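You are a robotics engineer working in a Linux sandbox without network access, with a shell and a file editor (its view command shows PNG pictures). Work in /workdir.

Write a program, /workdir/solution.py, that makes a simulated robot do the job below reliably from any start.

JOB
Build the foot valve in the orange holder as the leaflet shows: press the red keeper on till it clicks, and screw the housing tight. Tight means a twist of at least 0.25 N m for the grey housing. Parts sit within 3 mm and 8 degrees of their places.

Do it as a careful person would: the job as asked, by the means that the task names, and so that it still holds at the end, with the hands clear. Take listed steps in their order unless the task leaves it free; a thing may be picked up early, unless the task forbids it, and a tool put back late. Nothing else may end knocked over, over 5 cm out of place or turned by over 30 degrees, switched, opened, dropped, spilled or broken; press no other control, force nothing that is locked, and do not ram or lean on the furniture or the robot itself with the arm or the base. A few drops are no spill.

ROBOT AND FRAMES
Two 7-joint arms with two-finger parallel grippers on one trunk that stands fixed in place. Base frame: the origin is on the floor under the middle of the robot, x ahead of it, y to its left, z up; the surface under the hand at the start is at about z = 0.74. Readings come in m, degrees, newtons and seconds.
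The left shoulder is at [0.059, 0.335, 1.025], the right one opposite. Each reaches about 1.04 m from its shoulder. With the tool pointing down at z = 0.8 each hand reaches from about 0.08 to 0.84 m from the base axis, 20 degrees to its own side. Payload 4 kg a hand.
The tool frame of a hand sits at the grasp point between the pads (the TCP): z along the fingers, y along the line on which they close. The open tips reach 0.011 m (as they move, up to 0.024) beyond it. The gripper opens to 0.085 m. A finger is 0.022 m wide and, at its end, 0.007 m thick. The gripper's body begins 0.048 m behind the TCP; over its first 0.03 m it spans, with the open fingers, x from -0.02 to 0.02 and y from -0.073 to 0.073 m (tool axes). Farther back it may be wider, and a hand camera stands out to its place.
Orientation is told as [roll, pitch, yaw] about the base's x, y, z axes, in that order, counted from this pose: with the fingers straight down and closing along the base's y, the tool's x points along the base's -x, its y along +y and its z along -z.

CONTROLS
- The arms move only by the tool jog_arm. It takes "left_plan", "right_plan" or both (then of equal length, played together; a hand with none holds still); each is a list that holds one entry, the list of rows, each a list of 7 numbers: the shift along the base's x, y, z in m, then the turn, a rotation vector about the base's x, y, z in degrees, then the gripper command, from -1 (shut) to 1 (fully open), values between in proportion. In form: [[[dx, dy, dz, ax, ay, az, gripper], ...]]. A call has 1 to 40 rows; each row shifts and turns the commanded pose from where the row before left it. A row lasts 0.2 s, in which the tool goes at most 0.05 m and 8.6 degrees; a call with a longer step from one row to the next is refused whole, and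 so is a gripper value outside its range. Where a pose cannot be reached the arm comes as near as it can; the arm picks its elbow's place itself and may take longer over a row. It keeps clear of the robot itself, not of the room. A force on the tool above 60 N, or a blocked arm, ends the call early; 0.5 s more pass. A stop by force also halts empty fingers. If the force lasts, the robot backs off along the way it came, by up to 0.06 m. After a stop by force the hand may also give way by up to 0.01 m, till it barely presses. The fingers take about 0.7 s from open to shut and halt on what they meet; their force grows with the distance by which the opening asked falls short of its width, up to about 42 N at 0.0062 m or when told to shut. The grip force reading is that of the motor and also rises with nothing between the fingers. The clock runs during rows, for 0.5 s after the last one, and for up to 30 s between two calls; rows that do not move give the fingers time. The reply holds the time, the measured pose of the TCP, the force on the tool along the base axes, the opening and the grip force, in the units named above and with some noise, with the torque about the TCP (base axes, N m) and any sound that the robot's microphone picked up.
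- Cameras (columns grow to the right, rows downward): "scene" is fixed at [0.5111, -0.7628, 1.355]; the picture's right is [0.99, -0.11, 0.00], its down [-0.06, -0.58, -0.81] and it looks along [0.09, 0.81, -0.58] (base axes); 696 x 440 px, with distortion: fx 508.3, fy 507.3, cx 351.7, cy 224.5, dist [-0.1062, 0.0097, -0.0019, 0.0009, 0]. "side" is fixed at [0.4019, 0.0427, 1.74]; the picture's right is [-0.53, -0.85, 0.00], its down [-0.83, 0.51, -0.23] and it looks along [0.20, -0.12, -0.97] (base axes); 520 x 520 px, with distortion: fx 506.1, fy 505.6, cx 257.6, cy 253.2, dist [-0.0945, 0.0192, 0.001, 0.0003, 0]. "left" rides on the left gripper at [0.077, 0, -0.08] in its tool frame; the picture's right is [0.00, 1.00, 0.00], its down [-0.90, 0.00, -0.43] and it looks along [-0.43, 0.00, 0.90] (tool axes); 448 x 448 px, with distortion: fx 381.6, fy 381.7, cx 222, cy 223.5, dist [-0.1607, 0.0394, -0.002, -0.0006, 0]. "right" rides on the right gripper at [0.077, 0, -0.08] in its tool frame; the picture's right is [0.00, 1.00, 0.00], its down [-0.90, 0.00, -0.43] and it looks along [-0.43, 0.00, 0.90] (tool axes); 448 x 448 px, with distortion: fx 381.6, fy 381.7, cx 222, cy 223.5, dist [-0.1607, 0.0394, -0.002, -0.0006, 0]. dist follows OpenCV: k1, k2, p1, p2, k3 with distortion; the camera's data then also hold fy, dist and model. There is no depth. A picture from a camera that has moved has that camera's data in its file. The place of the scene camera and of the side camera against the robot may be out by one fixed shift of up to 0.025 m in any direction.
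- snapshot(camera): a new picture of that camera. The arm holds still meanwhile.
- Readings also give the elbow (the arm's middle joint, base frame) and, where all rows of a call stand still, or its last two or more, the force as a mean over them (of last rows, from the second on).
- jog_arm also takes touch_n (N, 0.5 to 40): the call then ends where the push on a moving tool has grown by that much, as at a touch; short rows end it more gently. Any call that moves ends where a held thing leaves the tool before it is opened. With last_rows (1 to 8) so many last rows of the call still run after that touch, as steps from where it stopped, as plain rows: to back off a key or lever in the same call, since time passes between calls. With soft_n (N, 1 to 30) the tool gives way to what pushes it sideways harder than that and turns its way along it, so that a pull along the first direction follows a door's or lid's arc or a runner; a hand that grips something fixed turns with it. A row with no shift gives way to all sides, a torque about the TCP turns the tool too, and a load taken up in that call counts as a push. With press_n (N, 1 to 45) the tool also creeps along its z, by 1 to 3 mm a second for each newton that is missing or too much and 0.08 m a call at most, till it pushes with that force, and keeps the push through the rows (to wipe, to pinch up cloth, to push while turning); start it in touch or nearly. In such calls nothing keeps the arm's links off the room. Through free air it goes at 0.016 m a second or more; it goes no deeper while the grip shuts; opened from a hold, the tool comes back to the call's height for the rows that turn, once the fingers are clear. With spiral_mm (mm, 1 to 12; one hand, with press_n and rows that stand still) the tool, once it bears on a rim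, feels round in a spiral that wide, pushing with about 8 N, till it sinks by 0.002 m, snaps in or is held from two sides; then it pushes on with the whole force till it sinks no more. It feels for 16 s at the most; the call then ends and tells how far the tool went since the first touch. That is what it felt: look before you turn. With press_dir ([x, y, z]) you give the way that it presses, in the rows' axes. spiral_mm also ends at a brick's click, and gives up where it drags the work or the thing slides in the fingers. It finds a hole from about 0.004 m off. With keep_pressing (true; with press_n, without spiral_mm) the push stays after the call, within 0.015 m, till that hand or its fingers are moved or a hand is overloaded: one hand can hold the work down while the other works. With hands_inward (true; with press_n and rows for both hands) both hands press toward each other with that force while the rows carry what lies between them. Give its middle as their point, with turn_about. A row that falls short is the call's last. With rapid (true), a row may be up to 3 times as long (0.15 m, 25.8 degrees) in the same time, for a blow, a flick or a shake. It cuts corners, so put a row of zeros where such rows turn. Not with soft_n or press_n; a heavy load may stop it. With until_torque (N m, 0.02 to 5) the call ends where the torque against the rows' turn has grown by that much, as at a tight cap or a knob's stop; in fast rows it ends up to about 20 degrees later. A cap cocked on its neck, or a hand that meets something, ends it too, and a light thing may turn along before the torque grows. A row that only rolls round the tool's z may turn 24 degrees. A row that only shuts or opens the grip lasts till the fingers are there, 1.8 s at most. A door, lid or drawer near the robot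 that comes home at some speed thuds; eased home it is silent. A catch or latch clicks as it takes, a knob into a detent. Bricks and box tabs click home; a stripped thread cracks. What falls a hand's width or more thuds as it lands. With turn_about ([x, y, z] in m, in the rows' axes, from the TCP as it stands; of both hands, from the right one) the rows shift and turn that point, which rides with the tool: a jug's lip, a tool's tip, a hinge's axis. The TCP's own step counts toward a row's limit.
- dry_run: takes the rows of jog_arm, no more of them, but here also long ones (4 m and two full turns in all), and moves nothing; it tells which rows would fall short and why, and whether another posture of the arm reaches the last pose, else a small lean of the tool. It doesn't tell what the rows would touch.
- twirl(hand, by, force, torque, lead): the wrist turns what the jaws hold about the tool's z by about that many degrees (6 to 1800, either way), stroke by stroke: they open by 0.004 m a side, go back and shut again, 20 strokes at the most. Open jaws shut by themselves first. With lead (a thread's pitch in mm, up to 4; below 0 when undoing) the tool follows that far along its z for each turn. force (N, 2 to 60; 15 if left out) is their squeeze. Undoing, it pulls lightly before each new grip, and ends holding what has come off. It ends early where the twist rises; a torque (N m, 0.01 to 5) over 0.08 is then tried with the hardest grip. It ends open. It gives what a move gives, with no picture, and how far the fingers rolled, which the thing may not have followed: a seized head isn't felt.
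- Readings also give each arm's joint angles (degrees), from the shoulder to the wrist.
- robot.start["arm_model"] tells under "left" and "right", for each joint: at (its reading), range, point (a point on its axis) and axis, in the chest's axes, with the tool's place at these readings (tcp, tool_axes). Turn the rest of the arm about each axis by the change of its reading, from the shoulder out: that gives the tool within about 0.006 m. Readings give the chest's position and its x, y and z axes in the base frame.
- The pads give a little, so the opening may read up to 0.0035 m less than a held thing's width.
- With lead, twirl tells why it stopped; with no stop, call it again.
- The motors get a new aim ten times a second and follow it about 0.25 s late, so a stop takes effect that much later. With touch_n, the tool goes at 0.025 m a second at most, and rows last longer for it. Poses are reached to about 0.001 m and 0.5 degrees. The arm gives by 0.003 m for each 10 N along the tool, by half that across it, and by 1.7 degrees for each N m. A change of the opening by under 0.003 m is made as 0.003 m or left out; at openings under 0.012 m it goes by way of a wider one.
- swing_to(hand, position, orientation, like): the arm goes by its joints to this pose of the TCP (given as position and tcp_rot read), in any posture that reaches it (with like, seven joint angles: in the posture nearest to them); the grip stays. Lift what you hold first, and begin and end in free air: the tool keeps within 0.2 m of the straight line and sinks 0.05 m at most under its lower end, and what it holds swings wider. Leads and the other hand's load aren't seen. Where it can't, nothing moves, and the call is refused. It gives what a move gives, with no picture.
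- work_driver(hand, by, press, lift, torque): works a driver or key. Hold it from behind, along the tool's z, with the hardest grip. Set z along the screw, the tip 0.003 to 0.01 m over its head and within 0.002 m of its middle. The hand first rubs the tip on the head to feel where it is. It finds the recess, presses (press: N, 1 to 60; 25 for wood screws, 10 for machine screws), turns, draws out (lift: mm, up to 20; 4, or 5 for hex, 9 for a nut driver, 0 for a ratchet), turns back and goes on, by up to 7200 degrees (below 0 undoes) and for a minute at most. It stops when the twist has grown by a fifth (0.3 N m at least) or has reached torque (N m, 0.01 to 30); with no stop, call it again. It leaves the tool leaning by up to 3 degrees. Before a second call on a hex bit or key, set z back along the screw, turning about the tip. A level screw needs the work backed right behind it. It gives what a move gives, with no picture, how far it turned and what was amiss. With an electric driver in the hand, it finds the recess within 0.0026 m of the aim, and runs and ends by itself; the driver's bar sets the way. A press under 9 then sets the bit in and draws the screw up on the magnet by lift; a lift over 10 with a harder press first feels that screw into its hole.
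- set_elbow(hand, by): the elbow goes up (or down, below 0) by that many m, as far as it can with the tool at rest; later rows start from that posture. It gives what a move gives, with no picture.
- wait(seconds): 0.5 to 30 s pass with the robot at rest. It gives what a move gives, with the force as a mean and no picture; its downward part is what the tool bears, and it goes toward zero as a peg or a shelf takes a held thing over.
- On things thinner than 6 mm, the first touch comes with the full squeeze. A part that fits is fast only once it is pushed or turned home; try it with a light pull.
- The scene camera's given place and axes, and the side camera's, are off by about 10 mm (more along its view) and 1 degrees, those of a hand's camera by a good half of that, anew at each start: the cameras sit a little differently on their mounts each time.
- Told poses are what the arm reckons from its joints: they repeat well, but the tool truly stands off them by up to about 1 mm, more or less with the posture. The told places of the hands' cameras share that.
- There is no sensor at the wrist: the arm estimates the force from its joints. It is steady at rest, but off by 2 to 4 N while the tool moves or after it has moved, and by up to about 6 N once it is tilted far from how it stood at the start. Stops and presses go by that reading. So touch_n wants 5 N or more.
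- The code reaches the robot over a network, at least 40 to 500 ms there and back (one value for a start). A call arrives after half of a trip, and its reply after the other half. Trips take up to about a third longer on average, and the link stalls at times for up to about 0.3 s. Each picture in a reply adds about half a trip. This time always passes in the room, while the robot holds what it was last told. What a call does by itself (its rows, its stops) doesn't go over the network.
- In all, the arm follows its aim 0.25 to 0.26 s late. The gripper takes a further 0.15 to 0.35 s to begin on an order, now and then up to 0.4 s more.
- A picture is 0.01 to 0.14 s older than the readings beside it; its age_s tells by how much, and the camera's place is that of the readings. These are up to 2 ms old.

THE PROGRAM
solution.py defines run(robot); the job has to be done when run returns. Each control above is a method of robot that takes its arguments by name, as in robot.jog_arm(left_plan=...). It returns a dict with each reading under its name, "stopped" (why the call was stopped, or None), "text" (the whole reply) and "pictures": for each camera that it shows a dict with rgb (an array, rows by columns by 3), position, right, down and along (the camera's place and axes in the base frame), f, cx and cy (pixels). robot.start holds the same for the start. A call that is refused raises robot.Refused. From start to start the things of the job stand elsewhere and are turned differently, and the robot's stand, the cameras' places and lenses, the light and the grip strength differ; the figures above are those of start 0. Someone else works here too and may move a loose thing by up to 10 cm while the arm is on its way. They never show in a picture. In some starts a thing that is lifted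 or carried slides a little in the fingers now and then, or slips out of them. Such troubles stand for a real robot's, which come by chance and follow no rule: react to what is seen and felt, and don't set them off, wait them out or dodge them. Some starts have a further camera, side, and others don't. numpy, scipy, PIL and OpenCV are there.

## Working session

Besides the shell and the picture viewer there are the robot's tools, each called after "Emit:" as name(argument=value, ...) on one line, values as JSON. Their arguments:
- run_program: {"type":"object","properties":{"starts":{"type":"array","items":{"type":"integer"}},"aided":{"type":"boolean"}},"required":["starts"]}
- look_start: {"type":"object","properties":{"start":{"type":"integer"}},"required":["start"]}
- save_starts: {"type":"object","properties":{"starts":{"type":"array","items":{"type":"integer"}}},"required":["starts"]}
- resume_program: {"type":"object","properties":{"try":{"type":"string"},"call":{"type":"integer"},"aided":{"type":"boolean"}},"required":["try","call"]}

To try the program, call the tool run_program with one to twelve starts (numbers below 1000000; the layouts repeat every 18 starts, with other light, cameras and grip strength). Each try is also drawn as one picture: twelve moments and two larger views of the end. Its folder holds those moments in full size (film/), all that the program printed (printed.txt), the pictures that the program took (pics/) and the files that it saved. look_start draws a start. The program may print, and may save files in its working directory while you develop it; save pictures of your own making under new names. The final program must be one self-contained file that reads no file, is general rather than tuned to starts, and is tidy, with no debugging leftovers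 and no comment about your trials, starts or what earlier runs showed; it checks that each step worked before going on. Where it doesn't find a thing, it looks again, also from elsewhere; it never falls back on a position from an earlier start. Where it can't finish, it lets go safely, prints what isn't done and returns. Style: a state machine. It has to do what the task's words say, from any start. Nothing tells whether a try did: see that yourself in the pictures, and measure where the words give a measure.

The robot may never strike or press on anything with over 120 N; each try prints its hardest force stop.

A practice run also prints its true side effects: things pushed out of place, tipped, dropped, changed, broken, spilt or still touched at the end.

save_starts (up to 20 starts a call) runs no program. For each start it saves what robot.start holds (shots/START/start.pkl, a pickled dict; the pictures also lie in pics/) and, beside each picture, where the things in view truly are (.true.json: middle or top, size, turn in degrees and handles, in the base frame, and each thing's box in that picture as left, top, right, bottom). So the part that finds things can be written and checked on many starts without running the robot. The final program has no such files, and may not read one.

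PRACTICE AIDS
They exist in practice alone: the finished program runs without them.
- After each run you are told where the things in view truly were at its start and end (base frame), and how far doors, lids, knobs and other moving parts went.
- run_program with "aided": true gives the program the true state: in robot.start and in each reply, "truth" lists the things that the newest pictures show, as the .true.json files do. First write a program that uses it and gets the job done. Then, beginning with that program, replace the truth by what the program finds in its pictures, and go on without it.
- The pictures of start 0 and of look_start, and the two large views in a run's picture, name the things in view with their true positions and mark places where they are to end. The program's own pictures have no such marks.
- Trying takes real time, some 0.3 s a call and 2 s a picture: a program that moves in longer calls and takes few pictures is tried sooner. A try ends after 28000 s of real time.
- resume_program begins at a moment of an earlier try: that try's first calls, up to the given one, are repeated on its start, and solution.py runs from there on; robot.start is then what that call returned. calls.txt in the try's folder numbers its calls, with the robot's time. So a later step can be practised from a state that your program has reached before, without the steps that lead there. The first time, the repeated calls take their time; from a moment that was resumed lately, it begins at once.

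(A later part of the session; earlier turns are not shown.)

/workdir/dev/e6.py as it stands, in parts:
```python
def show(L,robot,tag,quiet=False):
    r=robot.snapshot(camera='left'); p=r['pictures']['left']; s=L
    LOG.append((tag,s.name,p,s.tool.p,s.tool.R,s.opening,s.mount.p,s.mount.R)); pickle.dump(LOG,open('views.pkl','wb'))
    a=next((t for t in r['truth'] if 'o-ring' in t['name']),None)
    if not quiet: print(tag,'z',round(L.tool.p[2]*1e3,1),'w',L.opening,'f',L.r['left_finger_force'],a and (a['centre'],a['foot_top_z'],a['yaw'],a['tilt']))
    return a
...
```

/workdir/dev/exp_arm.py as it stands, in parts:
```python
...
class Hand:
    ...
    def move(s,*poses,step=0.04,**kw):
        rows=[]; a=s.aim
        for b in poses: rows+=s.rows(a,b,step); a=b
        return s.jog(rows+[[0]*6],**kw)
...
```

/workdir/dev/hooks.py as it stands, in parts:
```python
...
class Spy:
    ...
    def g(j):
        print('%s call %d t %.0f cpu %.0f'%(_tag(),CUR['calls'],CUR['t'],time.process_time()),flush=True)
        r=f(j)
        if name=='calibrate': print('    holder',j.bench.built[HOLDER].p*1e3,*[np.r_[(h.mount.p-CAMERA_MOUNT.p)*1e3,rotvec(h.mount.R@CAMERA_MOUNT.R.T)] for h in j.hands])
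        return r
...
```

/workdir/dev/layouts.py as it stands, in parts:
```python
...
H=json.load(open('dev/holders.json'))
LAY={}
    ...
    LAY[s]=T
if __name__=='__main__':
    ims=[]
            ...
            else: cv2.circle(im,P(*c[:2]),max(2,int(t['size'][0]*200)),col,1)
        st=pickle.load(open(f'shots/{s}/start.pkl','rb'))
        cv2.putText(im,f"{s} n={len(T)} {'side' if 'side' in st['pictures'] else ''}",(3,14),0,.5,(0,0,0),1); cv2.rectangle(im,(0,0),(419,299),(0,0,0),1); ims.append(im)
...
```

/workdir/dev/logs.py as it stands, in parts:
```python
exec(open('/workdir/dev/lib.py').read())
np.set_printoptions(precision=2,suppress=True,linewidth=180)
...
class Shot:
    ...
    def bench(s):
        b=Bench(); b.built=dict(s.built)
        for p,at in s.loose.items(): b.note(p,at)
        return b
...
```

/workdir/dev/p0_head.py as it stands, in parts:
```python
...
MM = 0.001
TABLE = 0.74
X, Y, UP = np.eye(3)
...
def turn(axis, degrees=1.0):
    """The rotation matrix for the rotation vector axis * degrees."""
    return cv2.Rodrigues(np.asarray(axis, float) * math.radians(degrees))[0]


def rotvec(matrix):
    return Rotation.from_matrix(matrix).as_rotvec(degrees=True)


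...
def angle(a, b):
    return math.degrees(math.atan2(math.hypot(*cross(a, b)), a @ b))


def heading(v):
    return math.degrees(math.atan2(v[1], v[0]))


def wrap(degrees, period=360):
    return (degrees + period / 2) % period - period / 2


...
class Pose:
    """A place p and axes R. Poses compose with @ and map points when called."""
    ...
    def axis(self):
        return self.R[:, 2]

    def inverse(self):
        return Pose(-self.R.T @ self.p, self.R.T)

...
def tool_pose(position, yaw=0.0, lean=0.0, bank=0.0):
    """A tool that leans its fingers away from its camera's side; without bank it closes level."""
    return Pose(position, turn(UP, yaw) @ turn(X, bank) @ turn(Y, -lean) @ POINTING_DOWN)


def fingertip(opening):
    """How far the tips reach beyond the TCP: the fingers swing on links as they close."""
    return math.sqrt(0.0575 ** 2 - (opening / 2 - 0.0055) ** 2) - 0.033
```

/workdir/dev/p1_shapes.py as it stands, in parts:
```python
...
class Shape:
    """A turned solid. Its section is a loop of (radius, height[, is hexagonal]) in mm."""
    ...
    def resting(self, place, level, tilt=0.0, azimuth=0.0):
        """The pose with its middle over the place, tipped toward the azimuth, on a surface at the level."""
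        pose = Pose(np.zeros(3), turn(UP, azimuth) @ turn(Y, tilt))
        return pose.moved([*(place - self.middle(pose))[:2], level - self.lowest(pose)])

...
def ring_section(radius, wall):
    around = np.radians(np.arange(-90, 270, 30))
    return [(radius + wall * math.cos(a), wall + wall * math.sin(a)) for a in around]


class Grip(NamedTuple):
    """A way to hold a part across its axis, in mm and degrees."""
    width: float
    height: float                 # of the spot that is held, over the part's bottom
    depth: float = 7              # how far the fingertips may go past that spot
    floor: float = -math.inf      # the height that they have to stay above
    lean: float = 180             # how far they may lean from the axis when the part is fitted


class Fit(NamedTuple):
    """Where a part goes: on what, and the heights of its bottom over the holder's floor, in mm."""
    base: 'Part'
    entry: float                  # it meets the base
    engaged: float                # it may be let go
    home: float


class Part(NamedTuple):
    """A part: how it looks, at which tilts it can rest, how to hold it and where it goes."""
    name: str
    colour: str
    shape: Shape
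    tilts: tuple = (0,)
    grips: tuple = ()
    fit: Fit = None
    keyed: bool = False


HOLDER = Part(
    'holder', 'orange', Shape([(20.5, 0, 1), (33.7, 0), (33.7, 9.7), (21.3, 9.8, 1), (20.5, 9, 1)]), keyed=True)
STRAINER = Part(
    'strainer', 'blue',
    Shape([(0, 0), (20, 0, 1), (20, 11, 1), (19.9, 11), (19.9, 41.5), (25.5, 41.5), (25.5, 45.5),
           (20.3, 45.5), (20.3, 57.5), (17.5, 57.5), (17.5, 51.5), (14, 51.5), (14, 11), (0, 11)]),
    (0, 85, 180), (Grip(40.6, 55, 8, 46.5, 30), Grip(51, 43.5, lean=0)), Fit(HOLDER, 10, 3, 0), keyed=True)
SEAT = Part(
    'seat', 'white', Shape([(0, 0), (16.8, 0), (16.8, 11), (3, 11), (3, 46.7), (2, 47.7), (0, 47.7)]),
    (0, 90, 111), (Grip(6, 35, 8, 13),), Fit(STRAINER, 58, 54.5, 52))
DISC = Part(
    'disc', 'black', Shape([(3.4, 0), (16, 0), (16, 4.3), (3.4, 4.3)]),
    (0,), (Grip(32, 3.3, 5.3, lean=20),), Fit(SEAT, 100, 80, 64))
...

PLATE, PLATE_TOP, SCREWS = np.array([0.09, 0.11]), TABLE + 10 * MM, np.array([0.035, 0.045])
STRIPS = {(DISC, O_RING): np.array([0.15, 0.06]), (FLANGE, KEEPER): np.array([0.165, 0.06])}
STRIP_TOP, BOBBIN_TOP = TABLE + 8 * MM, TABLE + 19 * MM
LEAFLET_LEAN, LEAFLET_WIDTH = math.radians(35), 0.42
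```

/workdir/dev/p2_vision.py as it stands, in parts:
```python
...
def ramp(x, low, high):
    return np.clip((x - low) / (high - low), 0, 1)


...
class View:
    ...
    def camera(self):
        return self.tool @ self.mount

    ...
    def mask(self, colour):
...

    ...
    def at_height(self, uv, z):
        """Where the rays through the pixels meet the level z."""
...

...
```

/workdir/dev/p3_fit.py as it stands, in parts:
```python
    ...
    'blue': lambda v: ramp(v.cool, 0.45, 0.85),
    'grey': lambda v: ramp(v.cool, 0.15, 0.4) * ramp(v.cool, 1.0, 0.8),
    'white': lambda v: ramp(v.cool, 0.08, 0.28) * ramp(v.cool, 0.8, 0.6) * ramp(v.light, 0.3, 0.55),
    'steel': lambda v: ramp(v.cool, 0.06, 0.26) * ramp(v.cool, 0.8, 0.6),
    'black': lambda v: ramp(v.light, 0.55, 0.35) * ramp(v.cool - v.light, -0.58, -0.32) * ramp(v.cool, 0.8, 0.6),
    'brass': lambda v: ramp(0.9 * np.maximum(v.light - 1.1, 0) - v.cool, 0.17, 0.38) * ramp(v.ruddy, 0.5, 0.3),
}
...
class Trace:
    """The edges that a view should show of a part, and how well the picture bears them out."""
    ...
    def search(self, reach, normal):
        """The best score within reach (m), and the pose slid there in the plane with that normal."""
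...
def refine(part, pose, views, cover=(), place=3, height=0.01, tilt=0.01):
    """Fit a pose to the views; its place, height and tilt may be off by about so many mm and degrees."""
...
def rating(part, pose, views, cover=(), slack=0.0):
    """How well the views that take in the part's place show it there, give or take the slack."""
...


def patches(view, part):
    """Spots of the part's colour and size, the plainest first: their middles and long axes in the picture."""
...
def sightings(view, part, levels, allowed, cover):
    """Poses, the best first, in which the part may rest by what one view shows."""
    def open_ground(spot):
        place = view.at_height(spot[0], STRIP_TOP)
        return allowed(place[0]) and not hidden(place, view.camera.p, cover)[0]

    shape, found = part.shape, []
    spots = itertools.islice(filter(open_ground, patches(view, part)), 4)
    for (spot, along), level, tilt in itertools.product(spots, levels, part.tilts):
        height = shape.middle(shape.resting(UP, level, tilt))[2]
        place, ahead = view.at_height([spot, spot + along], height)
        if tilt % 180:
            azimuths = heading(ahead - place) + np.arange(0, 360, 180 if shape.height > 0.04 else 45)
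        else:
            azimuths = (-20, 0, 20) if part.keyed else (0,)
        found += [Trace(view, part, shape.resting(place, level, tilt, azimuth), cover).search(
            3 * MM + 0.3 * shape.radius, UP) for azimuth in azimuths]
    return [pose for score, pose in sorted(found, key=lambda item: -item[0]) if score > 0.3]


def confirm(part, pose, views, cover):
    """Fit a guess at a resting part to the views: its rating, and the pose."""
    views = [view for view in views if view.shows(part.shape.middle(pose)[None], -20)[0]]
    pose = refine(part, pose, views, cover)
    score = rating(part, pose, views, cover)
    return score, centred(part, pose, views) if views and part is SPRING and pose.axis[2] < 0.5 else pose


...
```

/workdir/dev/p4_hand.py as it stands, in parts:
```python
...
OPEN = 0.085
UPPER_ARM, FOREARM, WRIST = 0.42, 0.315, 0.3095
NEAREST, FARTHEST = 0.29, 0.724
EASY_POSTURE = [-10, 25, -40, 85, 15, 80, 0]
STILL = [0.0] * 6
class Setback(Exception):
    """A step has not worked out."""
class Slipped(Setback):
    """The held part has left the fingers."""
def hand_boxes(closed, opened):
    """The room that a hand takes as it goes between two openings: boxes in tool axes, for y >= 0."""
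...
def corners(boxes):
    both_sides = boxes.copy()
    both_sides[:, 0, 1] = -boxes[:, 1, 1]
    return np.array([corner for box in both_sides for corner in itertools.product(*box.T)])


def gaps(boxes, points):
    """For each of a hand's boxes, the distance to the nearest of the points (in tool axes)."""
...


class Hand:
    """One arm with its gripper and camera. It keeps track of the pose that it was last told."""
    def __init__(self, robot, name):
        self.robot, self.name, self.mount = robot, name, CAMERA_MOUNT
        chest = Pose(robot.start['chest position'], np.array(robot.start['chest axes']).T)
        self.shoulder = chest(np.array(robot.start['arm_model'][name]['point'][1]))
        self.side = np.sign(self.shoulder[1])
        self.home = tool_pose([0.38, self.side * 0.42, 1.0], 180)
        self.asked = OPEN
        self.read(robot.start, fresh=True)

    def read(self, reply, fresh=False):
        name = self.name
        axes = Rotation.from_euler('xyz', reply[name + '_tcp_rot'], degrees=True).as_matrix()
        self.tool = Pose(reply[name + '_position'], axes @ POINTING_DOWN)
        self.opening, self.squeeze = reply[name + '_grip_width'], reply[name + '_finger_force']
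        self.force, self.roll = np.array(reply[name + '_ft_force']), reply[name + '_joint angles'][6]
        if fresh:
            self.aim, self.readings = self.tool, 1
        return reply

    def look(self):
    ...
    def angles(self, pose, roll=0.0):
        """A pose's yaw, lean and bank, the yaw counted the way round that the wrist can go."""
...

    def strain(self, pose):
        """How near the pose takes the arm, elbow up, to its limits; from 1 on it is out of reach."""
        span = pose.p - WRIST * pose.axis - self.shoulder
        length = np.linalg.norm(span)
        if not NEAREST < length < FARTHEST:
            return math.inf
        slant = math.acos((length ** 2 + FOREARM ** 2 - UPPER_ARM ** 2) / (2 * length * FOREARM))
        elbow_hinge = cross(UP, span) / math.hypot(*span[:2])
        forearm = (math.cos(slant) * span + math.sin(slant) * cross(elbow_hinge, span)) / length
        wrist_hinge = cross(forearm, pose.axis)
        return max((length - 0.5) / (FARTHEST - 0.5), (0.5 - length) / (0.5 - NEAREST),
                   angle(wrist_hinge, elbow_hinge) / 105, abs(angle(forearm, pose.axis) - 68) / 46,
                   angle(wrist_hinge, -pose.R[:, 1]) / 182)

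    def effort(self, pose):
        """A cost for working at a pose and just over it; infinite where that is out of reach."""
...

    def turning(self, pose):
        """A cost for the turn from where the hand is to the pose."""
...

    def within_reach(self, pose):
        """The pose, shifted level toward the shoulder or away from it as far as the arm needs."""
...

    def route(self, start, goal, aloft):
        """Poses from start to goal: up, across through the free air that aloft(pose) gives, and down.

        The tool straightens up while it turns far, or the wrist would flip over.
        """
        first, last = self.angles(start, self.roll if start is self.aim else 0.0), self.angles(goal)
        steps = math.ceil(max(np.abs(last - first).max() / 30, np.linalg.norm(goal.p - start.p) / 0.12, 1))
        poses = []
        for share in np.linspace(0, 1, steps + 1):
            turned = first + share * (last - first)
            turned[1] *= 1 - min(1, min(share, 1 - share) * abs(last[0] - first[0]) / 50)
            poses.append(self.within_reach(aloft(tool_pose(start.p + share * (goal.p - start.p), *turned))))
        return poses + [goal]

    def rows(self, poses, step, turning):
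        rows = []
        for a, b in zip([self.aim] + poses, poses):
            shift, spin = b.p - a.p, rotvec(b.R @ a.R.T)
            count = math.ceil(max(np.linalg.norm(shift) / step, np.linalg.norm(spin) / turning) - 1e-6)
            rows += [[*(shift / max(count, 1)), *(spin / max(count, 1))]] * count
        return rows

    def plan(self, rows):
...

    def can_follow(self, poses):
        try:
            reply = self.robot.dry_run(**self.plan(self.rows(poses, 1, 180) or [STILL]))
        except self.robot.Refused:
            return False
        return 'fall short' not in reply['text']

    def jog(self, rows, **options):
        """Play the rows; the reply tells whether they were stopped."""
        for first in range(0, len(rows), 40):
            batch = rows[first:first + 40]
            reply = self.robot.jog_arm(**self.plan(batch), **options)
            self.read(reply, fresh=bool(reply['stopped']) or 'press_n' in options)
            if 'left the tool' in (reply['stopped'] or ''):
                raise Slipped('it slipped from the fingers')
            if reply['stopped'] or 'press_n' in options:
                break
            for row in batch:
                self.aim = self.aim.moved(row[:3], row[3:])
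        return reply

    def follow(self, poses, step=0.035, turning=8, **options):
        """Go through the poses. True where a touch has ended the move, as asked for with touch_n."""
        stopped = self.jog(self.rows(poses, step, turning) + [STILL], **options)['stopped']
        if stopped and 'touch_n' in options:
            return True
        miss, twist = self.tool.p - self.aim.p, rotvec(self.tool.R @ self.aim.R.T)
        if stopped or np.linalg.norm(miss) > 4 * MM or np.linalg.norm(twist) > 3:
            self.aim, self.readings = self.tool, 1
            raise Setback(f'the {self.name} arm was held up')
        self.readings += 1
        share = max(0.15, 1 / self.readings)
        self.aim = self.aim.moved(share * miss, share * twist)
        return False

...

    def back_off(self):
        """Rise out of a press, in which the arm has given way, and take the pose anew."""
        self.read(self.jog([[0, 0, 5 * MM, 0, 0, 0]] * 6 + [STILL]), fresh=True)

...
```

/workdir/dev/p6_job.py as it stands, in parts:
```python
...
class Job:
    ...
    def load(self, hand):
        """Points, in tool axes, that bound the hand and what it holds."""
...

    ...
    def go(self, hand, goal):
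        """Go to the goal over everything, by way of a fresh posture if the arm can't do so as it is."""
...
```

```bash
cd /workdir; mkdir -p dev/old1; cp dev/p[0-9]*.py dev/hooks.py dev/old1/; python - <<'E'
import re
def sub(f,a,b,n=1):
    s=open(f).read(); assert s.count(a)>=1,(f,a); open(f,'w').write(s.replace(a,b,n))
f='dev/p1_shapes.py'
s=open(f).read()
i=s.index('class Grip(NamedTuple)'); j=s.index('PLATE, PLATE_TOP')
s=s[:i]+'''class Grip(NamedTuple):
    """A way to hold a part across its axis, in mm and degrees."""
    width: float
    height: float                 # of the spot that is held, over the part's bottom
    depth: float = 7              # how far the fingertips should go past that spot
    lean: float = 180             # how far they may lean from the axis when the part is fitted; -1: not at all
    aside: float = 0              # how far the spot is off the axis
    light: bool = False           # the part gives way, and must be squeezed very little


class Fit(NamedTuple):
    """Where a part goes: on what, and the heights of its bottom over the holder's floor, in mm."""
    base: 'Part'
    entry: float                  # it meets the base
    engaged: float                # it may be let go
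    home: float


class Part(NamedTuple):
    """A part: how it looks and rests, how to hold it and where it goes."""
    name: str
    colour: str
    shape: Shape
    rests: tuple = ((0, 0),)      # the tilts at which it lies still, each with how far from it it falls to it
    grips: tuple = ()
    fit: Fit = None
    keyed: bool = False

    @property
    def reversible(self):
        return self in (DISC, SPRING, O_RING)


HOLDER = Part(
    'holder', 'orange', Shape([(20.5, 0, 1), (33.7, 0), (33.7, 9.7), (21.3, 9.8, 1), (20.5, 9, 1)]), keyed=True)
STRAINER = Part(
    'strainer', 'blue',
    Shape([(0, 0), (20, 0, 1), (20, 11, 1), (19.9, 11), (19.9, 41.5), (25.5, 41.5), (25.5, 45.5),
           (20.3, 45.5), (20.3, 57.5), (17.5, 57.5), (17.5, 51.5), (14, 51.5), (14, 11), (0, 11)]),
    ((0, 18), (82, 25), (180, 10)), (Grip(40.6, 55, 8, lean=30), Grip(51, 43.5, lean=0), Grip(39.8, 24, lean=-1)),
    Fit(HOLDER, 10, 3, 0), keyed=True)
SEAT = Part(
    'seat', 'white', Shape([(0, 0), (16.8, 0), (16.8, 11), (3, 11), (3, 46.7), (2, 47.7), (0, 47.7)]),
    ((0, 45), (90, 3), (111, 25)), (Grip(6, 35, 8), Grip(33.6, 5.5, lean=-1)), Fit(STRAINER, 58, 54.5, 52))
DISC = Part(
    'disc', 'black', Shape([(3.4, 0), (16, 0), (16, 4.3), (3.4, 4.3)]),
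    ((0, 50),), (Grip(32, 3.3, 5.3, lean=20),), Fit(SEAT, 100, 80, 64))
FLANGE = Part(
    'flange', 'brass', Shape([(3.5, 0), (13.9, 0), (13.9, 3), (6.9, 3), (6.9, 10), (3.5, 10)]),
    ((0, 63), (135, 35), (180, 10)), (Grip(13.8, 8.8, 5, lean=20), Grip(27.8, 1.5, 5, lean=45)),
    Fit(SEAT, 100, 85, 69))
SPRING = Part(
    'spring', 'steel', Shape([(4.9, 0), (6, 0), (6, 14.5), (4.9, 14.5)]),
    ((0, 15), (90, 30)), (Grip(12, 8, 5),), Fit(SEAT, 100, 90, 79))
KEEPER = Part(
    'keeper', 'red', Shape([(3.2, 0), (8.9, 0), (8.9, 9.5), (0, 9.5), (0, 7), (3.2, 7)]),
    ((0, 40), (90, 12), (180, 30)), (Grip(17.8, 5.5, 6.5),), Fit(SEAT, 100, 98, 96))
O_RING = Part(
    'o-ring', 'black', Shape(ring_section(22.9, 1.9)),
    ((0, 10),), (Grip(49.6, 1.9, 10.9, lean=15, light=True), Grip(6.6, 1.9, 4, lean=-1, aside=21.5)),
    Fit(STRAINER, 58, 62, 46))
HOUSING = Part(
    'housing', 'grey',
    Shape([(21.7, 0), (26.1, 0), (26.1, 48.5), (19, 60.5), (19, 84.7), (16, 84.7), (16, 60), (21.7, 48)]),
    ((0, 8), (90, 15), (180, 5)), (Grip(38, 73, 10, lean=0), Grip(52.2, 34, lean=-1)), Fit(STRAINER, 58, 60, 49))
PARTS = (STRAINER, SEAT, DISC, FLANGE, SPRING, KEEPER, O_RING, HOUSING)

'''+s[j:]
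open(f,'w').write(s)

f='dev/p3_fit.py'
sub(f,"""    'grey': lambda v: ramp(v.cool, 0.15, 0.4) * ramp(v.cool, 1.0, 0.8),
""","""    'grey': lambda v: np.maximum(ramp(v.cool, 0.15, 0.4) * ramp(v.cool, 1.0, 0.8), v.mask('black')),
""")
sub(f,"""ramp(0.9 * np.maximum(v.light - 1.1, 0) - v.cool, 0.17, 0.38) * ramp(v.ruddy, 0.5, 0.3),""",
"""(ramp(1.3 * np.maximum(v.light - 1.15, 0) - v.cool - v.ruddy, 0.14, 0.3)
                        * ramp(v.ruddy, 0.5, 0.3)),""")
sub(f,"""    for (spot, along), level, tilt in itertools.product(spots, levels, part.tilts):""","""    for (spot, along), level, (tilt, _) in itertools.product(spots, levels, part.rests):""")
sub(f,'''def confirm(part''','''def crossing(views, points):
    """Where the lines of sight from two views through their points meet, and by how much they miss."""
    eyes = np.array([view.camera.p for view in views])
    rays = np.array(points) - eyes
    lengths = np.linalg.lstsq(rays.T * [1, -1], eyes[1] - eyes[0], rcond=None)[0]
    ends = eyes + lengths[:, None] * rays
    return ends.mean(0), np.linalg.norm(ends[1] - ends[0])


def perches(part, views, cover):
    """Poses, the best first, in which a pair of views may show the part, at any height and tilt."""
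    shape, found, reach = part.shape, [], 3 * MM + 0.3 * part.shape.radius
    spots = [[view.at_height(spot, TABLE)[0] for spot, _ in itertools.islice(patches(view, part), 3)]
             for view in views]
    places = [crossing(views, pair) for pair in itertools.product(*spots)]
    places = [place for place, miss in places if miss < reach and -reach < place[2] - TABLE < 0.15]
    tilts = range(0, 91 if part.reversible else 181, 15)
    for place, tilt in itertools.product(places[:2], tilts):
        for azimuth in range(0, 360, 30) if tilt % 180 else (-20, 0, 20) if part.keyed else (0,):
            pose = shape.resting(place, 0, tilt, azimuth)
            pose = pose.moved(place - shape.middle(pose))
            scores, slid = zip(*(Trace(view, part, pose, cover).search(reach, UP) for view in views))
            middle, miss = crossing(views, [shape.middle(at) for at in slid])
            found.append((sum(scores) - 100 * miss, pose.moved(middle - place)))
    return [pose for score, pose in sorted(found, key=lambda item: -item[0])]


def unconfined(part, pose, views, cover):
    """Fit a guess at a part that need not lie flat on anything to the views: its rating, and the pose."""
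    for _ in range(3):
        pose = refine(part, pose, views, cover, height=4, tilt=10)
    return rating(part, pose, views, cover), pose


def confirm(part''')

f='dev/p4_hand.py'
sub(f,"[0.38, self.side * 0.42, 1.0]","[0.36, self.side * 0.48, 1.0]")
sub(f,"""    both_sides = boxes.copy()
    both_sides[:, 0, 1] = -boxes[:, 1, 1]
    return np.array([corner for box in both_sides for corner in itertools.product(*box.T)])
""","""    \"\"\"For each of a hand's boxes, its corners on both sides and those in the middle.\"\"\"
    return np.array([list(itertools.product(xs, (-ys[1], 0, ys[1]), zs)) for xs, ys, zs in boxes.transpose(0, 2, 1)])
""")
sub(f,"""        self.asked = OPEN
""","""        self.asked, self.heard = OPEN, ''
""")
sub(f,"""        if fresh:
            self.aim, self.readings = self.tool, 1
        return reply
""","""        self.heard += reply.get('heard') or ''
        if fresh:
            self.aim, self.readings = self.tool, 1
        if 'left the tool' in (reply.get('stopped') or ''):
            raise Slipped('it slipped from the fingers')
        return reply
""")
sub(f,"""            if 'left the tool' in (reply['stopped'] or ''):
                raise Slipped('it slipped from the fingers')
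            if reply['stopped'] or""","""            if reply['stopped'] or""")
sub(f,"""        if not NEAREST < length < FARTHEST:
""","""        if not NEAREST < length < FARTHEST or self.side * span[1] < -ACROSS:
""")
sub(f,"NEAREST, FARTHEST = 0.29, 0.724","NEAREST, FARTHEST, ACROSS = 0.29, 0.724, 0.57      # how far the wrist may be from the shoulder")
s=open(f).read()
i=s.index("    def route(self"); j=s.index("    def rows(self")
s=s[:i]+'''    def route(self, goal, aloft, step):
        """Poses that lead to the goal: up, across through the free air that aloft(pose) gives, and down.

        The tool straightens up while it turns far, or the wrist would flip over.
        """
        start, first, last = self.aim.p, self.angles(self.aim, self.roll), self.angles(goal)
        count = math.ceil(max(np.abs(last - first).max() / 7, np.linalg.norm(goal.p - start) / step / 0.9, 1))
        poses = []
        for share in np.linspace(0, 1, count + 1):
            place, turned = start + share * (goal.p - start), first + share * (last - first)
            place[2] = min(place[2], max(start[2], goal.p[2] - 2 * (1 - share) * count * step))
            turned[1] *= 1 - min(1, min(share, 1 - share) * abs(last[0] - first[0]) / 50)
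            poses.append(aloft(tool_pose(place, *turned)))
        heights = [max(pose.p[2] for pose in poses[max(k - 1, 0):k + 2]) for k in range(count + 1)]
        return [self.within_reach(Pose([*pose.p[:2], z], pose.R)) for pose, z in zip(poses, heights)] + [goal]

'''+s[j:]
i=s.index("    def can_follow(self"); j=s.index("    def jog(self")
s=s[:i]+'''    def hindrance(self, poses):
        """What the robot says against going through the poses, or '' where it can do so."""
        text = self.robot.dry_run(**self.plan(self.rows(poses[:-2:4] + poses[-2:], 1, 180) or [STILL]))['text']
        return text if 'fall short' in text else ''

'''+s[j:]
i=s.index("    def follow(self"); j=s.index("    def back_off(self")
s=s[:i]+'''    def follow(self, poses, step=0.035):
        """Go through the poses; each reading at their end makes the commanded pose better known."""
        stopped = self.jog(self.rows(poses, step) + [STILL])['stopped']
        miss, twist = self.tool.p - self.aim.p, rotvec(self.tool.R @ self.aim.R.T)
        if stopped or np.linalg.norm(miss) > 4 * MM or np.linalg.norm(twist) > 3:
            self.aim, self.readings = self.tool, 1
            raise Setback(f'the {self.name} arm was held up')
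        self.readings += 1
        share = max(0.15, 1 / self.readings)
        self.aim = self.aim.moved(share * miss, share * twist)

    def rise(self, height, step=0.02):
        self.follow([self.within_reach(self.aim.moved(UP * height))], step)

    def sink(self, depth, step=3 * MM):
        """Go straight down by that much, slowly. True where a touch has ended the move."""
        return bool(self.jog(self.rows([self.aim.moved(-UP * depth)], step) + [STILL], touch_n=7)['stopped'])

'''+s[j:]
s=s.replace("def rows(self, poses, step, turning):","def rows(self, poses, step, turning=8):")
open(f,'w').write(s)
E
cat > dev/p5_plan.py <<'E'
# ---------------------------------------------------------------- the bench

LIKELY = 0.55


def lattice(size, step):
    """Points all over a level rectangle that is centred on the origin."""
    lines = [np.linspace(-side / 2, side / 2, math.ceil(side / step) + 1) for side in size]
    return np.array(list(itertools.product(*lines, [0.0])))


def on_bobbin(part, pose):
    return abs(pose.p[2] - BOBBIN_TOP) < 1.5 * MM and pose.axis[2] > 0.99 and any(part in pair for pair in STRIPS)


class Bench:
    """What is known to stand on the table."""

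    def __init__(self):
        self.leaflet = None
        self.built, self.loose, self.strips, self.bobbins = {}, {}, {}, {}
        self.refuted = []

    def cover(self, but=None):
        return [(part, pose) for part, pose in {**self.built, **self.loose}.items() if part is not but]

    def slabs(self):
        """The holder's plate and the bobbin strips: the middle of each one's top, and its size."""
        plate = [(self.built[HOLDER], PLATE)] if self.built else []
        return plate + [(pose, STRIPS[pair]) for pair, pose in self.strips.items()]

    def ground(self, place):
        return max([TABLE] + [pose.p[2] for pose, size in self.slabs()
                              if (np.abs(pose.inverse()(place)[:2]) < size / 2).all()])

    def note(self, part, pose):
        """Remember where a loose part is; one on a bobbin also tells where its strip is."""
        former, self.loose[part] = self.loose.get(part), pose
        if not on_bobbin(part, pose):
            return
        pair = next(pair for pair in STRIPS if part in pair)
        self.bobbins[part] = pose.p
        ends = [self.loose[other].p for other in pair if other in self.loose and on_bobbin(other, self.loose[other])]
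        if len(ends) == 2 and abs(np.linalg.norm(ends[1] - ends[0]) - STRIPS[pair][0] + 0.065) < 0.02:
            self.strips[pair] = Pose([*np.mean(ends, 0)[:2], STRIP_TOP], turn(UP, heading(ends[1] - ends[0])))
        elif pair in self.strips and former and on_bobbin(part, former):
            self.strips[pair] = self.strips[pair].moved(pose.p - former.p)

    def before_leaflet(self, points):
        """How far the points stay in front of the leaflet."""
        if not self.leaflet:
            return 1.0
        x, y, z = self.leaflet.inverse()(points.reshape(-1, 3)).T
        ahead = z * math.sin(LEAFLET_LEAN) - x * math.cos(LEAFLET_LEAN)
        return np.maximum(ahead, np.abs(y) - LEAFLET_WIDTH / 2 - 0.05).min()

    def allows(self, part, place):
        """Whether it is worth looking for the part at the place."""
        place = np.array([*place[:2], TABLE])
        if part in (SPRING, SEAT) and np.linalg.norm(
                np.abs(self.built[HOLDER].inverse()(place)[:2]) - SCREWS) < 8 * MM:
            return False
        return (0.25 < place[0] < 0.95 and abs(place[1]) < 0.62 and self.before_leaflet(place) > 3 * MM
                and all(other is not part or np.linalg.norm((at - place)[:2]) > 0.012 for other, at in self.refuted))

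    def doubt(self, part, pose):
        """What tells against a resting pose: it is inside another part, tipped, in the air or far from the last."""
        middle, level = part.shape.middle(pose), part.shape.lowest(pose)
        nearest = min([1.0] + [np.hypot(*(at(other.shape.skin) - middle)[:, :2].T).min()
                               for other, at in self.cover(part)])
        if nearest < 0.4 * part.shape.radius or not self.allows(part, middle):
            return math.inf
        afloat = not on_bobbin(part, pose) and abs(level - self.ground(middle)) > MM
        moved = np.linalg.norm(part.shape.middle(self.loose.get(part, pose)) - middle)
        return 0.04 * (pose.axis[2] < 0.9) + 0.1 * afloat + 0.15 * ramp(moved, 0.01, 0.05)

    def find(self, part, views, astray=False):
        """The pose of the part that the views bear out best, or None. One that is astray may lean on something."""
        levels = [PLATE_TOP] if part is HOLDER else [TABLE, STRIP_TOP, BOBBIN_TOP, PLATE_TOP]
        shape, cover, guesses = part.shape, self.cover(part), []
        for view in views:
            for pose in sightings(view, part, levels[::2], lambda place: self.allows(part, place), cover)[:4]:
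                sight = shape.middle(pose) - view.camera.p
                guesses += [pose.moved(sight * (level - shape.lowest(pose)) / sight[2]) for level in levels]
        guesses.sort(key=lambda pose: self.doubt(part, pose) - rating(part, pose, views, cover, 1.5 * MM))
        found = [confirm(part, pose, views, cover) for pose in guesses[:6]]
        found = [(score - self.doubt(part, pose), pose) for score, pose in found]
        if astray:
            leaning = [unconfined(part, pose, views, cover) for pose in guesses[:2] + perches(part, views, cover)[:5]]
            found += [(score - 0.25, pose) for score, pose in leaning
                      if shape.lowest(pose) > TABLE - 3 * MM and self.allows(part, shape.middle(pose))]
        return max([(LIKELY, None)] + found, key=lambda item: item[0])[1]

    def place_of(self, part, height):
        """The upright pose on the axis of what takes the part, so many mm over the holder's floor."""
        base, holder = self.built[part.fit.base], self.built[HOLDER]
        rise = holder.p[2] + height * MM - base.p[2]
        return Pose(base(UP * rise), turn(UP, heading(base.R[:, 0])))

    def obstacles(self, but):
        """Points on everything but the valve, one loose part and the bobbin under that."""
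        points = [pose(part.shape.skin) for part, pose in self.cover(but) if part is HOLDER or part in self.loose]
        points += [pose(lattice(size, 5 * MM)) for pose, size in self.slabs()]
        own = self.loose[but].p if but in self.loose and self.loose[but].p[2] > STRIP_TOP + 3 * MM else np.zeros(3)
        for pair, pose in self.strips.items():
            bobbins = pose(lattice([STRIPS[pair][0] - 0.05, 0.014], 5 * MM) + 14 * MM * UP)
            points.append(bobbins[np.linalg.norm(bobbins - own, axis=1) > 0.03])
        return np.vstack(points)

    def aloft(self, pose, load, low=False):
        """The pose, raised and drawn back till the load (points in tool axes) is clear of everything.

        A low pose only clears what is near it, so that a part which slips out has not far to fall.
        """
        points = pose(load)
        floor = np.full(len(points), TABLE + (0.04 if low else 0.08))
        for part, at in self.cover():
            near = np.hypot(*(points - part.shape.middle(at))[:, :2].T) < (part.shape.bulk + 0.035 if low else math.inf)
            floor[near] = np.maximum(floor[near], at(part.shape.skin)[:, 2].max() + 0.02)
        pose = pose.moved(UP * max(0, (floor - points[:, 2]).max()))
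        return pose.moved(-X * 1.3 * max(0, 0.015 - self.before_leaflet(pose(load))))


# ---------------------------------------------------------------- planning

class Grasp(NamedTuple):
    """A hand's hold on a part: hold is the part's pose in tool axes, opening is for letting go."""
    hand: Hand
    part: Part
    grip: Grip
    hold: Pose
    opening: float

    @property
    def lean(self):
        return angle(self.hold.axis, -UP)

    @property
    def boxes(self):
        return hand_boxes(self.grip.width * MM, self.opening)

    def tool(self, pose):
        return pose @ self.hold.inverse()


def proper_ways(part, rest):
    """(cost, grip, fingertips' pose at the spot, how far they can go past it) for the part's own grips."""
    if rest.axis[2] < 0.99:
        rest = rest @ Pose(np.zeros(3), turn(UP, heading(-rest.R[2])))
    for (rank, grip), lean, offset in itertools.product(enumerate(part.grips), range(-180, 180, 5), (0, -6, 6)):
        tips = tool_pose(np.array([0, grip.aside, grip.height]) * MM, 0, lean) @ Pose(X * offset * MM)
        x, y, z = np.abs(tips.inverse()(part.shape.middles).T[:2] / MM).tolist() + [
            tips.inverse()(part.shape.middles)[:, 2] / MM]
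        proud = (np.array(x) < 11.5) & (np.abs(np.array(y) - grip.width / 2 - 10.8) < 10)
        depth = z[proud].min(initial=grip.depth + 0.6) - 0.6
        for spin in range(0, 360, 15) if depth > 1.5 else ():
            yield 0.5 * rank + abs(offset) / 8, grip, rest @ Pose(np.zeros(3), turn(UP, spin)) @ tips, depth


def makeshift_ways(part, rest):
    """The same for taking the part anyhow, from above, only to put it somewhere else."""
    middle, skin = part.shape.middle(rest), rest(part.shape.skin)
    for yaw, lean, offset in itertools.product(range(0, 360, 15), (0, -15, 15, 30), (0, -6, 6, -11, 11)):
        tips = tool_pose(middle, yaw, lean) @ Pose(X * offset * MM)
        x, y, z = tips.inverse()(skin).T
        between = y[(np.abs(x) < 11 * MM) & (z < 7 * MM)]
        if np.ptp(between) < 0.07:
            grip = Grip(round(np.ptp(between) / MM), part.shape.height / 2 / MM, lean=-1)
            yield 2 + abs(offset) / 8, grip, tips @ Pose(Y * (between.max() + between.min()) / 2), 7


class Planner:
    """Chooses how to take a part and how to put it in its place, or else down in a handier pose."""

    def __init__(self, bench, hands, part, failed):
        self.bench, self.hands, self.part, self.failed = bench, hands, part, failed
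        self.around = bench.obstacles(part)
        points = np.vstack([self.around] + [at(other.shape.skin) for other, at in bench.built.items()])
        shadows = np.vstack([points[k::3] - UP * 0.012 * (k + 1) for k in range(3)])
        self.obstacles = np.vstack([points, shadows[shadows[:, 2] > TABLE]])

    def handiness(self, hand, tool):
        """A cost for bringing the hand to the pose; higher where something like it has failed."""
        return hand.effort(tool) + hand.turning(tool) + 2 * sum(
            other is hand and np.linalg.norm(tool.p - pose.p) < 0.04 and np.trace(tool.R @ pose.R.T) > 2.8
            for other, pose in self.failed)

    def crowding(self, grasp, tool, ground, obstacles):
        """A cost for the hand coming near to anything but the ground under its fingertips."""
        boxes = grasp.boxes
        reach = tool(corners(boxes))
        lowest = reach[..., 2].min(1)
        near = obstacles[(obstacles[:, 2] > max(ground + MM, lowest.min() - 0.012))
                         & (np.abs(obstacles - tool.p).max(1) < 0.2)]
        fingers, body = np.split(gaps(boxes, tool.inverse()(near)), [2])
        gap = min(fingers.min(), body.min() - 4 * MM, lowest[2] - ground - 2 * MM, lowest[3:].min() - ground - 12 * MM,
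                  self.bench.before_leaflet(reach) - 8 * MM, gaps(boxes[3:], grasp.hold(self.part.shape.skin)).min())
        return max(0, 8 - gap / MM) / 5 if gap > MM and lowest.min() > ground - MM else math.inf

    def best(self, grasp, options, obstacles):
        """Of the options (cost, tool pose), the one that costs least with the hand's trouble added."""
        best = math.inf, None
        for cost, tool in sorted(options, key=lambda item: item[0]):
            cost += self.handiness(grasp.hand, tool) if cost < best[0] else 0
            cost += self.crowding(grasp, tool, TABLE, obstacles) if cost < best[0] else 0
            best = min(best, (cost, tool), key=lambda item: item[0])
        return best

    def fitting(self, grasp):
        """The best tool pose that engages the held part in its place."""
        if grasp.lean > grasp.grip.lean + 3 or grasp.grip.lean < 0:
            return math.inf, None
        place = self.bench.place_of(self.part, self.part.fit.engaged)
        spins = range(0, 360, 60 if self.part.keyed else 15)
        return self.best(grasp, [(0, grasp.tool(place.moved(0, UP * spin))) for spin in spins], self.around)

    @functools.cached_property
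    def free_spots(self):
        """Clear places within easy reach of a hand that also reaches the holder. The ring needs its bobbin."""
        if self.part is O_RING and O_RING in self.bench.bobbins:
            return [(0, self.bench.bobbins[O_RING] + 4 * MM * UP)]
        entry = self.bench.place_of(self.part, self.part.fit.entry + 0.9 * self.part.shape.height / MM)
        fitters = [hand for hand in self.hands if hand.effort(tool_pose(entry.p, 180)) < math.inf] or self.hands
        spots = []
        for spot in lattice([0.24, 0.8], 0.04) + [0.53, 0, TABLE]:
            room = np.hypot(*(self.obstacles - spot)[:, :2].T).min() - self.part.shape.bulk
            if room > 0.02 and any(hand.strain(tool_pose(spot + 0.1 * UP, 180)) < 0.85 for hand in fitters):
                spots.append((20 * max(0, 0.06 - room) + np.linalg.norm(spot - entry.p), spot))
        return sorted(spots, key=lambda item: item[0])[:42:6]

    def setting_down(self, grasp):
        """The best tool pose from which the part, let go, will stand, or else lie with its top toward the robot."""
        shape, options = self.part.shape, []
        for lean, (tilt, leeway) in itertools.product(range(-60, 61, 5), self.part.rests):
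            tool = tool_pose(np.zeros(3), 0, lean)
            held = tool @ grasp.hold
            off = abs(angle(held.axis, UP) - tilt)
            lowest = tool(corners(grasp.boxes))[..., 2].min(1) - np.array([0.5, 0.5, 4, 14, 14, 14, 14]) * MM
            fall = max(0, shape.lowest(held) - lowest.min())
            if off > leeway or fall > (3 * MM if shape.height > 0.05 else 12 * MM):
                continue
            lay = Pose([*-shape.middle(held)[:2], fall - shape.lowest(held)]) @ tool
            cost = 4 * bool(tilt) + tilt / 45 + off / leeway + fall / MM / 5
            for yaw, (more, spot) in itertools.product(range(0, 360, 30), self.free_spots):
                if not tilt % 180 or abs(wrap(heading(held.axis) + yaw)) >= 89:
                    options.append((cost + more, Pose(spot, turn(UP, yaw)) @ lay))
        return self.best(grasp, options, self.obstacles)

    def grasps(self, ways, rest, ground):
        """The grasps that come of the ways to take the part and are within reach, with their costs."""
        for (cost, grip, tips, depth), margin in itertools.product(ways, (9 * MM, 4.5 * MM)):
            if tips.axis[2] > -0.7:
                continue
            opening = grip.width * MM + 2 * margin
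            height = tips.p[2] - ground - np.abs(tips.R[2, :2]) @ [11 * MM, opening / 2 + 8 * MM]
            depth = min(depth, (height - (-0.3 if grip.aside else 0.7) * MM) / -tips.axis[2] / MM)
            tool = tips.moved(tips.axis * (depth * MM - fingertip(grip.width * MM)))
            cost += (grip.depth - depth) / 5 + abs(tool.R[2, 1]) * 3 + (9 - margin / MM) / 10
            for hand in self.hands if depth > max(1.5, grip.depth - 6) else ():
                yield cost + self.handiness(hand, tool), Grasp(hand, self.part, grip, tool.inverse() @ rest, opening)

    def pick(self):
        """The best way to take the part, with what follows from it in mind; or None."""
        part, rest = self.part, self.bench.loose[self.part]
        ground = min(self.bench.ground(part.shape.middle(rest)), part.shape.lowest(rest))
        onward, best = {}, (math.inf, None)
        for ways in (proper_ways, makeshift_ways):
            for cost, grasp in sorted(self.grasps(ways(part, rest), rest, ground), key=lambda item: item[0]):
                kind = grasp.hand, grasp.grip, *np.round(grasp.hold.axis, 1)
                if cost + onward.get(kind, 0) < best[0]:
                    cost += self.crowding(grasp, grasp.tool(rest), ground, self.obstacles)
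                if cost < best[0] and kind not in onward:
                    onward[kind] = self.fitting(grasp)[0]
                    if onward[kind] == math.inf and best[0] > cost + 5:
                        onward[kind] = 5 + self.setting_down(grasp)[0]
                best = min(best, (cost + onward.get(kind, 0), grasp), key=lambda item: item[0])
            if part is O_RING or (best[1] and len(self.failed) < 3):
                break
        return best[1]
E
python - <<'E'
f='/workdir/dev/p5_plan.py'; s=open(f).read()
a=s.index("        x, y, z = np.abs(tips.inverse()"); b=s.index("        depth = z[proud]")
s=s[:a]+"""        x, y, z = tips.inverse()(part.shape.middles).T / MM
        proud = (np.abs(x) < 11.5) & (np.abs(y) > grip.width / 2 + 0.8) & (np.abs(y) < grip.width / 2 + 20)
"""+s[b:]
open(f,'w').write(s)
E
cat > /tmp/p.py <<'E'
exec(open('dev/lib.py').read())
import time
np.set_printoptions(precision=2,suppress=True,linewidth=160)
exec(open('dev/layouts.py').read().split("if __name__")[0])
K=pickle.load(open('dev/known.pkl','rb'))
class Rb: pass
def bench_of(s):
    T=LAY[s]; b=Bench(); b.built[HOLDER]=Pose([*H[str(s)],PLATE_TOP])
    for k in K:
        if k%18==s: b.leaflet=Pose(*K[k][1])
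    for part in PARTS:
        t=[t for n,t in T.items() if n.endswith(part.name)][0]
        lv=t['foot_top_z'][0]; lv=min([TABLE,STRIP_TOP,BOBBIN_TOP],key=lambda l:abs(l-lv))
        b.note(part,part.shape.resting(np.array(t['centre']),lv,t['tilt']%180,t['yaw']+30*part.keyed+90*(part is SPRING)))
    r=Rb(); r.start=pickle.load(open(f'shots/{s}/start.pkl','rb')); hs=[Hand(r,n) for n in('left','right')]
    for h in hs: h.aim=h.home; h.roll=0
    return b,hs
def chain(b,hs,part,most=6):
    out=[]
    for k in range(most):
        t0=time.time(); P=Planner(b,hs,part,[]); g=P.pick()
        if not g: out.append('NO PLAN'); return False,out
        tool=g.tool(b.loose[part]); c,f=P.fitting(g); kind='fit'
        if not f: c,f=P.setting_down(g); kind='down'
        if not f: out.append('NO DOWN'); return False,out
        at=f@g.hold; A=lambda p:'/'.join('%.0f'%a for a in g.hand.angles(p)[1:][np.abs(g.hand.angles(p)[1:])>.9]) or '0'
        out.append('%s%.0f%s %s>%s %s'%(g.hand.name[0],g.grip.width,'' if g.grip in part.grips else '*',A(tool),A(f),kind if kind=='fit' else 't%.0f+%.0f'%(angle(at.axis,UP),(part.shape.lowest(at)-TABLE)*1e3))+' (%.0fs)'%(time.time()-t0))
        if kind=='fit': return True,out
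        tilt=min(part.rests,key=lambda r:abs(r[0]-angle(at.axis,UP))/r[1])[0]
        b.note(part,part.shape.resting(part.shape.middle(at),TABLE if part is not O_RING else BOBBIN_TOP,tilt,heading(at.axis)))
    return False,out
if __name__=='__main__':
  for s in (list(map(int,sys.argv[1:])) or range(18)):
    b,hs=bench_of(s); line=[]
    for part in PARTS:
        ok,out=chain(b,hs,part); line.append(part.name[:4]+' '+', '.join(out))
        b.built[part]=b.place_of(part,part.fit.home); del b.loose[part]
    print(s,' | '.join(line).replace(' fit','').replace(' (0s)','').replace(' (1s)',''),flush=True)
E
cp /tmp/p.py dev/chain.py; (python dev/chain.py 0 1 2 3 4 5 6 7 8 > /tmp/c1.txt 2>&1 &  python dev/chain.py 9 10 11 12 13 14 15 16 17 > /tmp/c2.txt 2>&1; wait); cat /tmp/c1.txt /tmp/c2.txt
```

```text
0 stra l41 0>0 | seat r6 -15>-15 | disc l32 0>0 | flan l14 -10>-10 | spri r12 0>0 | keep r18 -5>-5 | o-ri l50 0>0 | hous r52 0>0 t90+0 (2s), r38 -35>55 t0+0 (5s), l38 0>0
1 stra r41 0>0 | seat r6 0>0 | disc l32 0>0 | flan r14 0>0 | spri r12 0>0 | keep r18 0>0 | o-ri l50 0>0 | hous r38 30>-60 t0+0 (3s), r38 0>0
2 stra l41 0>0 | seat l6 0>0 | disc l32 0>0 | flan r14 0>0 | spri l12 0>0 | keep r18 0>0 | o-ri l50 0>0 | hous r38 -45>45 t0+0 (3s), l38 0>0
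3 stra l41 0>0 | seat r6 0>0 | disc l32 0>0 | flan r14 0>0 | spri r12 0>0 | keep r18 0>0 | o-ri l50 0>0 | hous l38 -45>45 t0+0 (5s), l38 0>0
4 stra r41 -10>-10 | seat r6 0>0 | disc l32 0>0 | flan r14 0>0 | spri r12 0>0 | keep r18 0>0 | o-ri l50 0>0 | hous l38 30>-60 t0+0 (4s), r38 0>0
5 stra l41 0>0 | seat r6 0>0 | disc l32 0>0 | flan r14 0>0 | spri r12 0>0 | keep r18 0>0 | o-ri l50 0>0 | hous l38 -45>45 t0+0 (5s), r38 0>0
6 stra l41 0>0 | seat r6 -10>-10 | disc l32 0>0 | flan r14 -5>-5 | spri l12 -20>-20 | keep r18 -10>-10 | o-ri l50 0>0 | hous r38 30/-30>-60 t0+0 (2s), l38 0>0
7 stra l41 0>0 | seat r6 0>0 | disc l32 0>0 | flan r14 0>0 | spri r12 0>0 | keep r18 0>0 | o-ri l50 0>0 | hous r38 -45>45 t0+0 (3s), l38 0>0
8 stra l41 0>0 | seat l6 0>0 | disc l32 0>0 | flan l14 0>0 | spri l12 5>-85 | keep r18 -10>-10 | o-ri l50 0>0 | hous r38 -45>45 t0+0 (4s), l38 0>0
9 stra r41 -10>-10 | seat l6 -5>-5 | disc l32 0>0 | flan r14 0>0 | spri r12 0>0 | keep r18 0>0 | o-ri l50 0>0 | hous r38 -45>45 t0+0 (3s), l38 0>0
10 stra l41 0>0 | seat l6 0>0 | disc l32 0>0 | flan r14 -5>-5 | spri r12 -15>-15 | keep r18 0>0 | o-ri l50 0>0 | hous l38 -45>45 t0+0 (4s), l38 0>0
11 stra l41 0>0 | seat r6 0>0 | disc l32 0>0 | flan l14 0>0 | spri l12 0>0 | keep r18 0>0 | o-ri l50 0>0 | hous l38 30>-60 t0+0 (4s), l38 0>0
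12 stra l41 0>0 | seat l6 0>0 | disc l32 0>0 | flan r14 0>0 | spri r12 -5>-5 | keep r18 0>0 | o-ri l50 0>0 | hous r38 0>0 t90+0 (2s), l38 -35>55 t0+0 (5s), l38 0>0
13 stra r41 0>0 | seat r6 0>0 | disc l32 0>0 | flan r14 0>0 | spri r12 0>0 | keep r18 0>0 | o-ri l50 0>0 | hous r38 -25/-15>60 t5+0 (5s), r38 0>0
14 stra l41 0>0 | seat l6 -10>-10 | disc l32 0>0 | flan l14 0>0 | spri l12 -10>-10 | keep l18 0>0 | o-ri l50 0>0 | hous r38 -45>45 t0+0 (2s), l38 0>0
15 stra l41 0>0 | seat l6 0>0 | disc l32 0>0 | flan l14 0>0 | spri r12 -10>-10 | keep l18 -5>-5 | o-ri l50 0>0 | hous r38 -45>45 t0+0 (3s), l38 0>0
16 stra l41 0>0 | seat r6 0>0 | disc l32 0>0 | flan r14 0>0 | spri r12 0>0 | keep r18 0>0 | o-ri l50 0>0 | hous l38 30>-60 t0+0 (5s), l38 0>0
17 stra l41 0>0 | seat r6 -10>-10 | disc l32 0>0 | flan l14 0>0 | spri l12 -5>-5 | keep r18 -5>-5 | o-ri l50 0>0 | hous l38 -30>60 t0+0 (5s), l38 0>0
```

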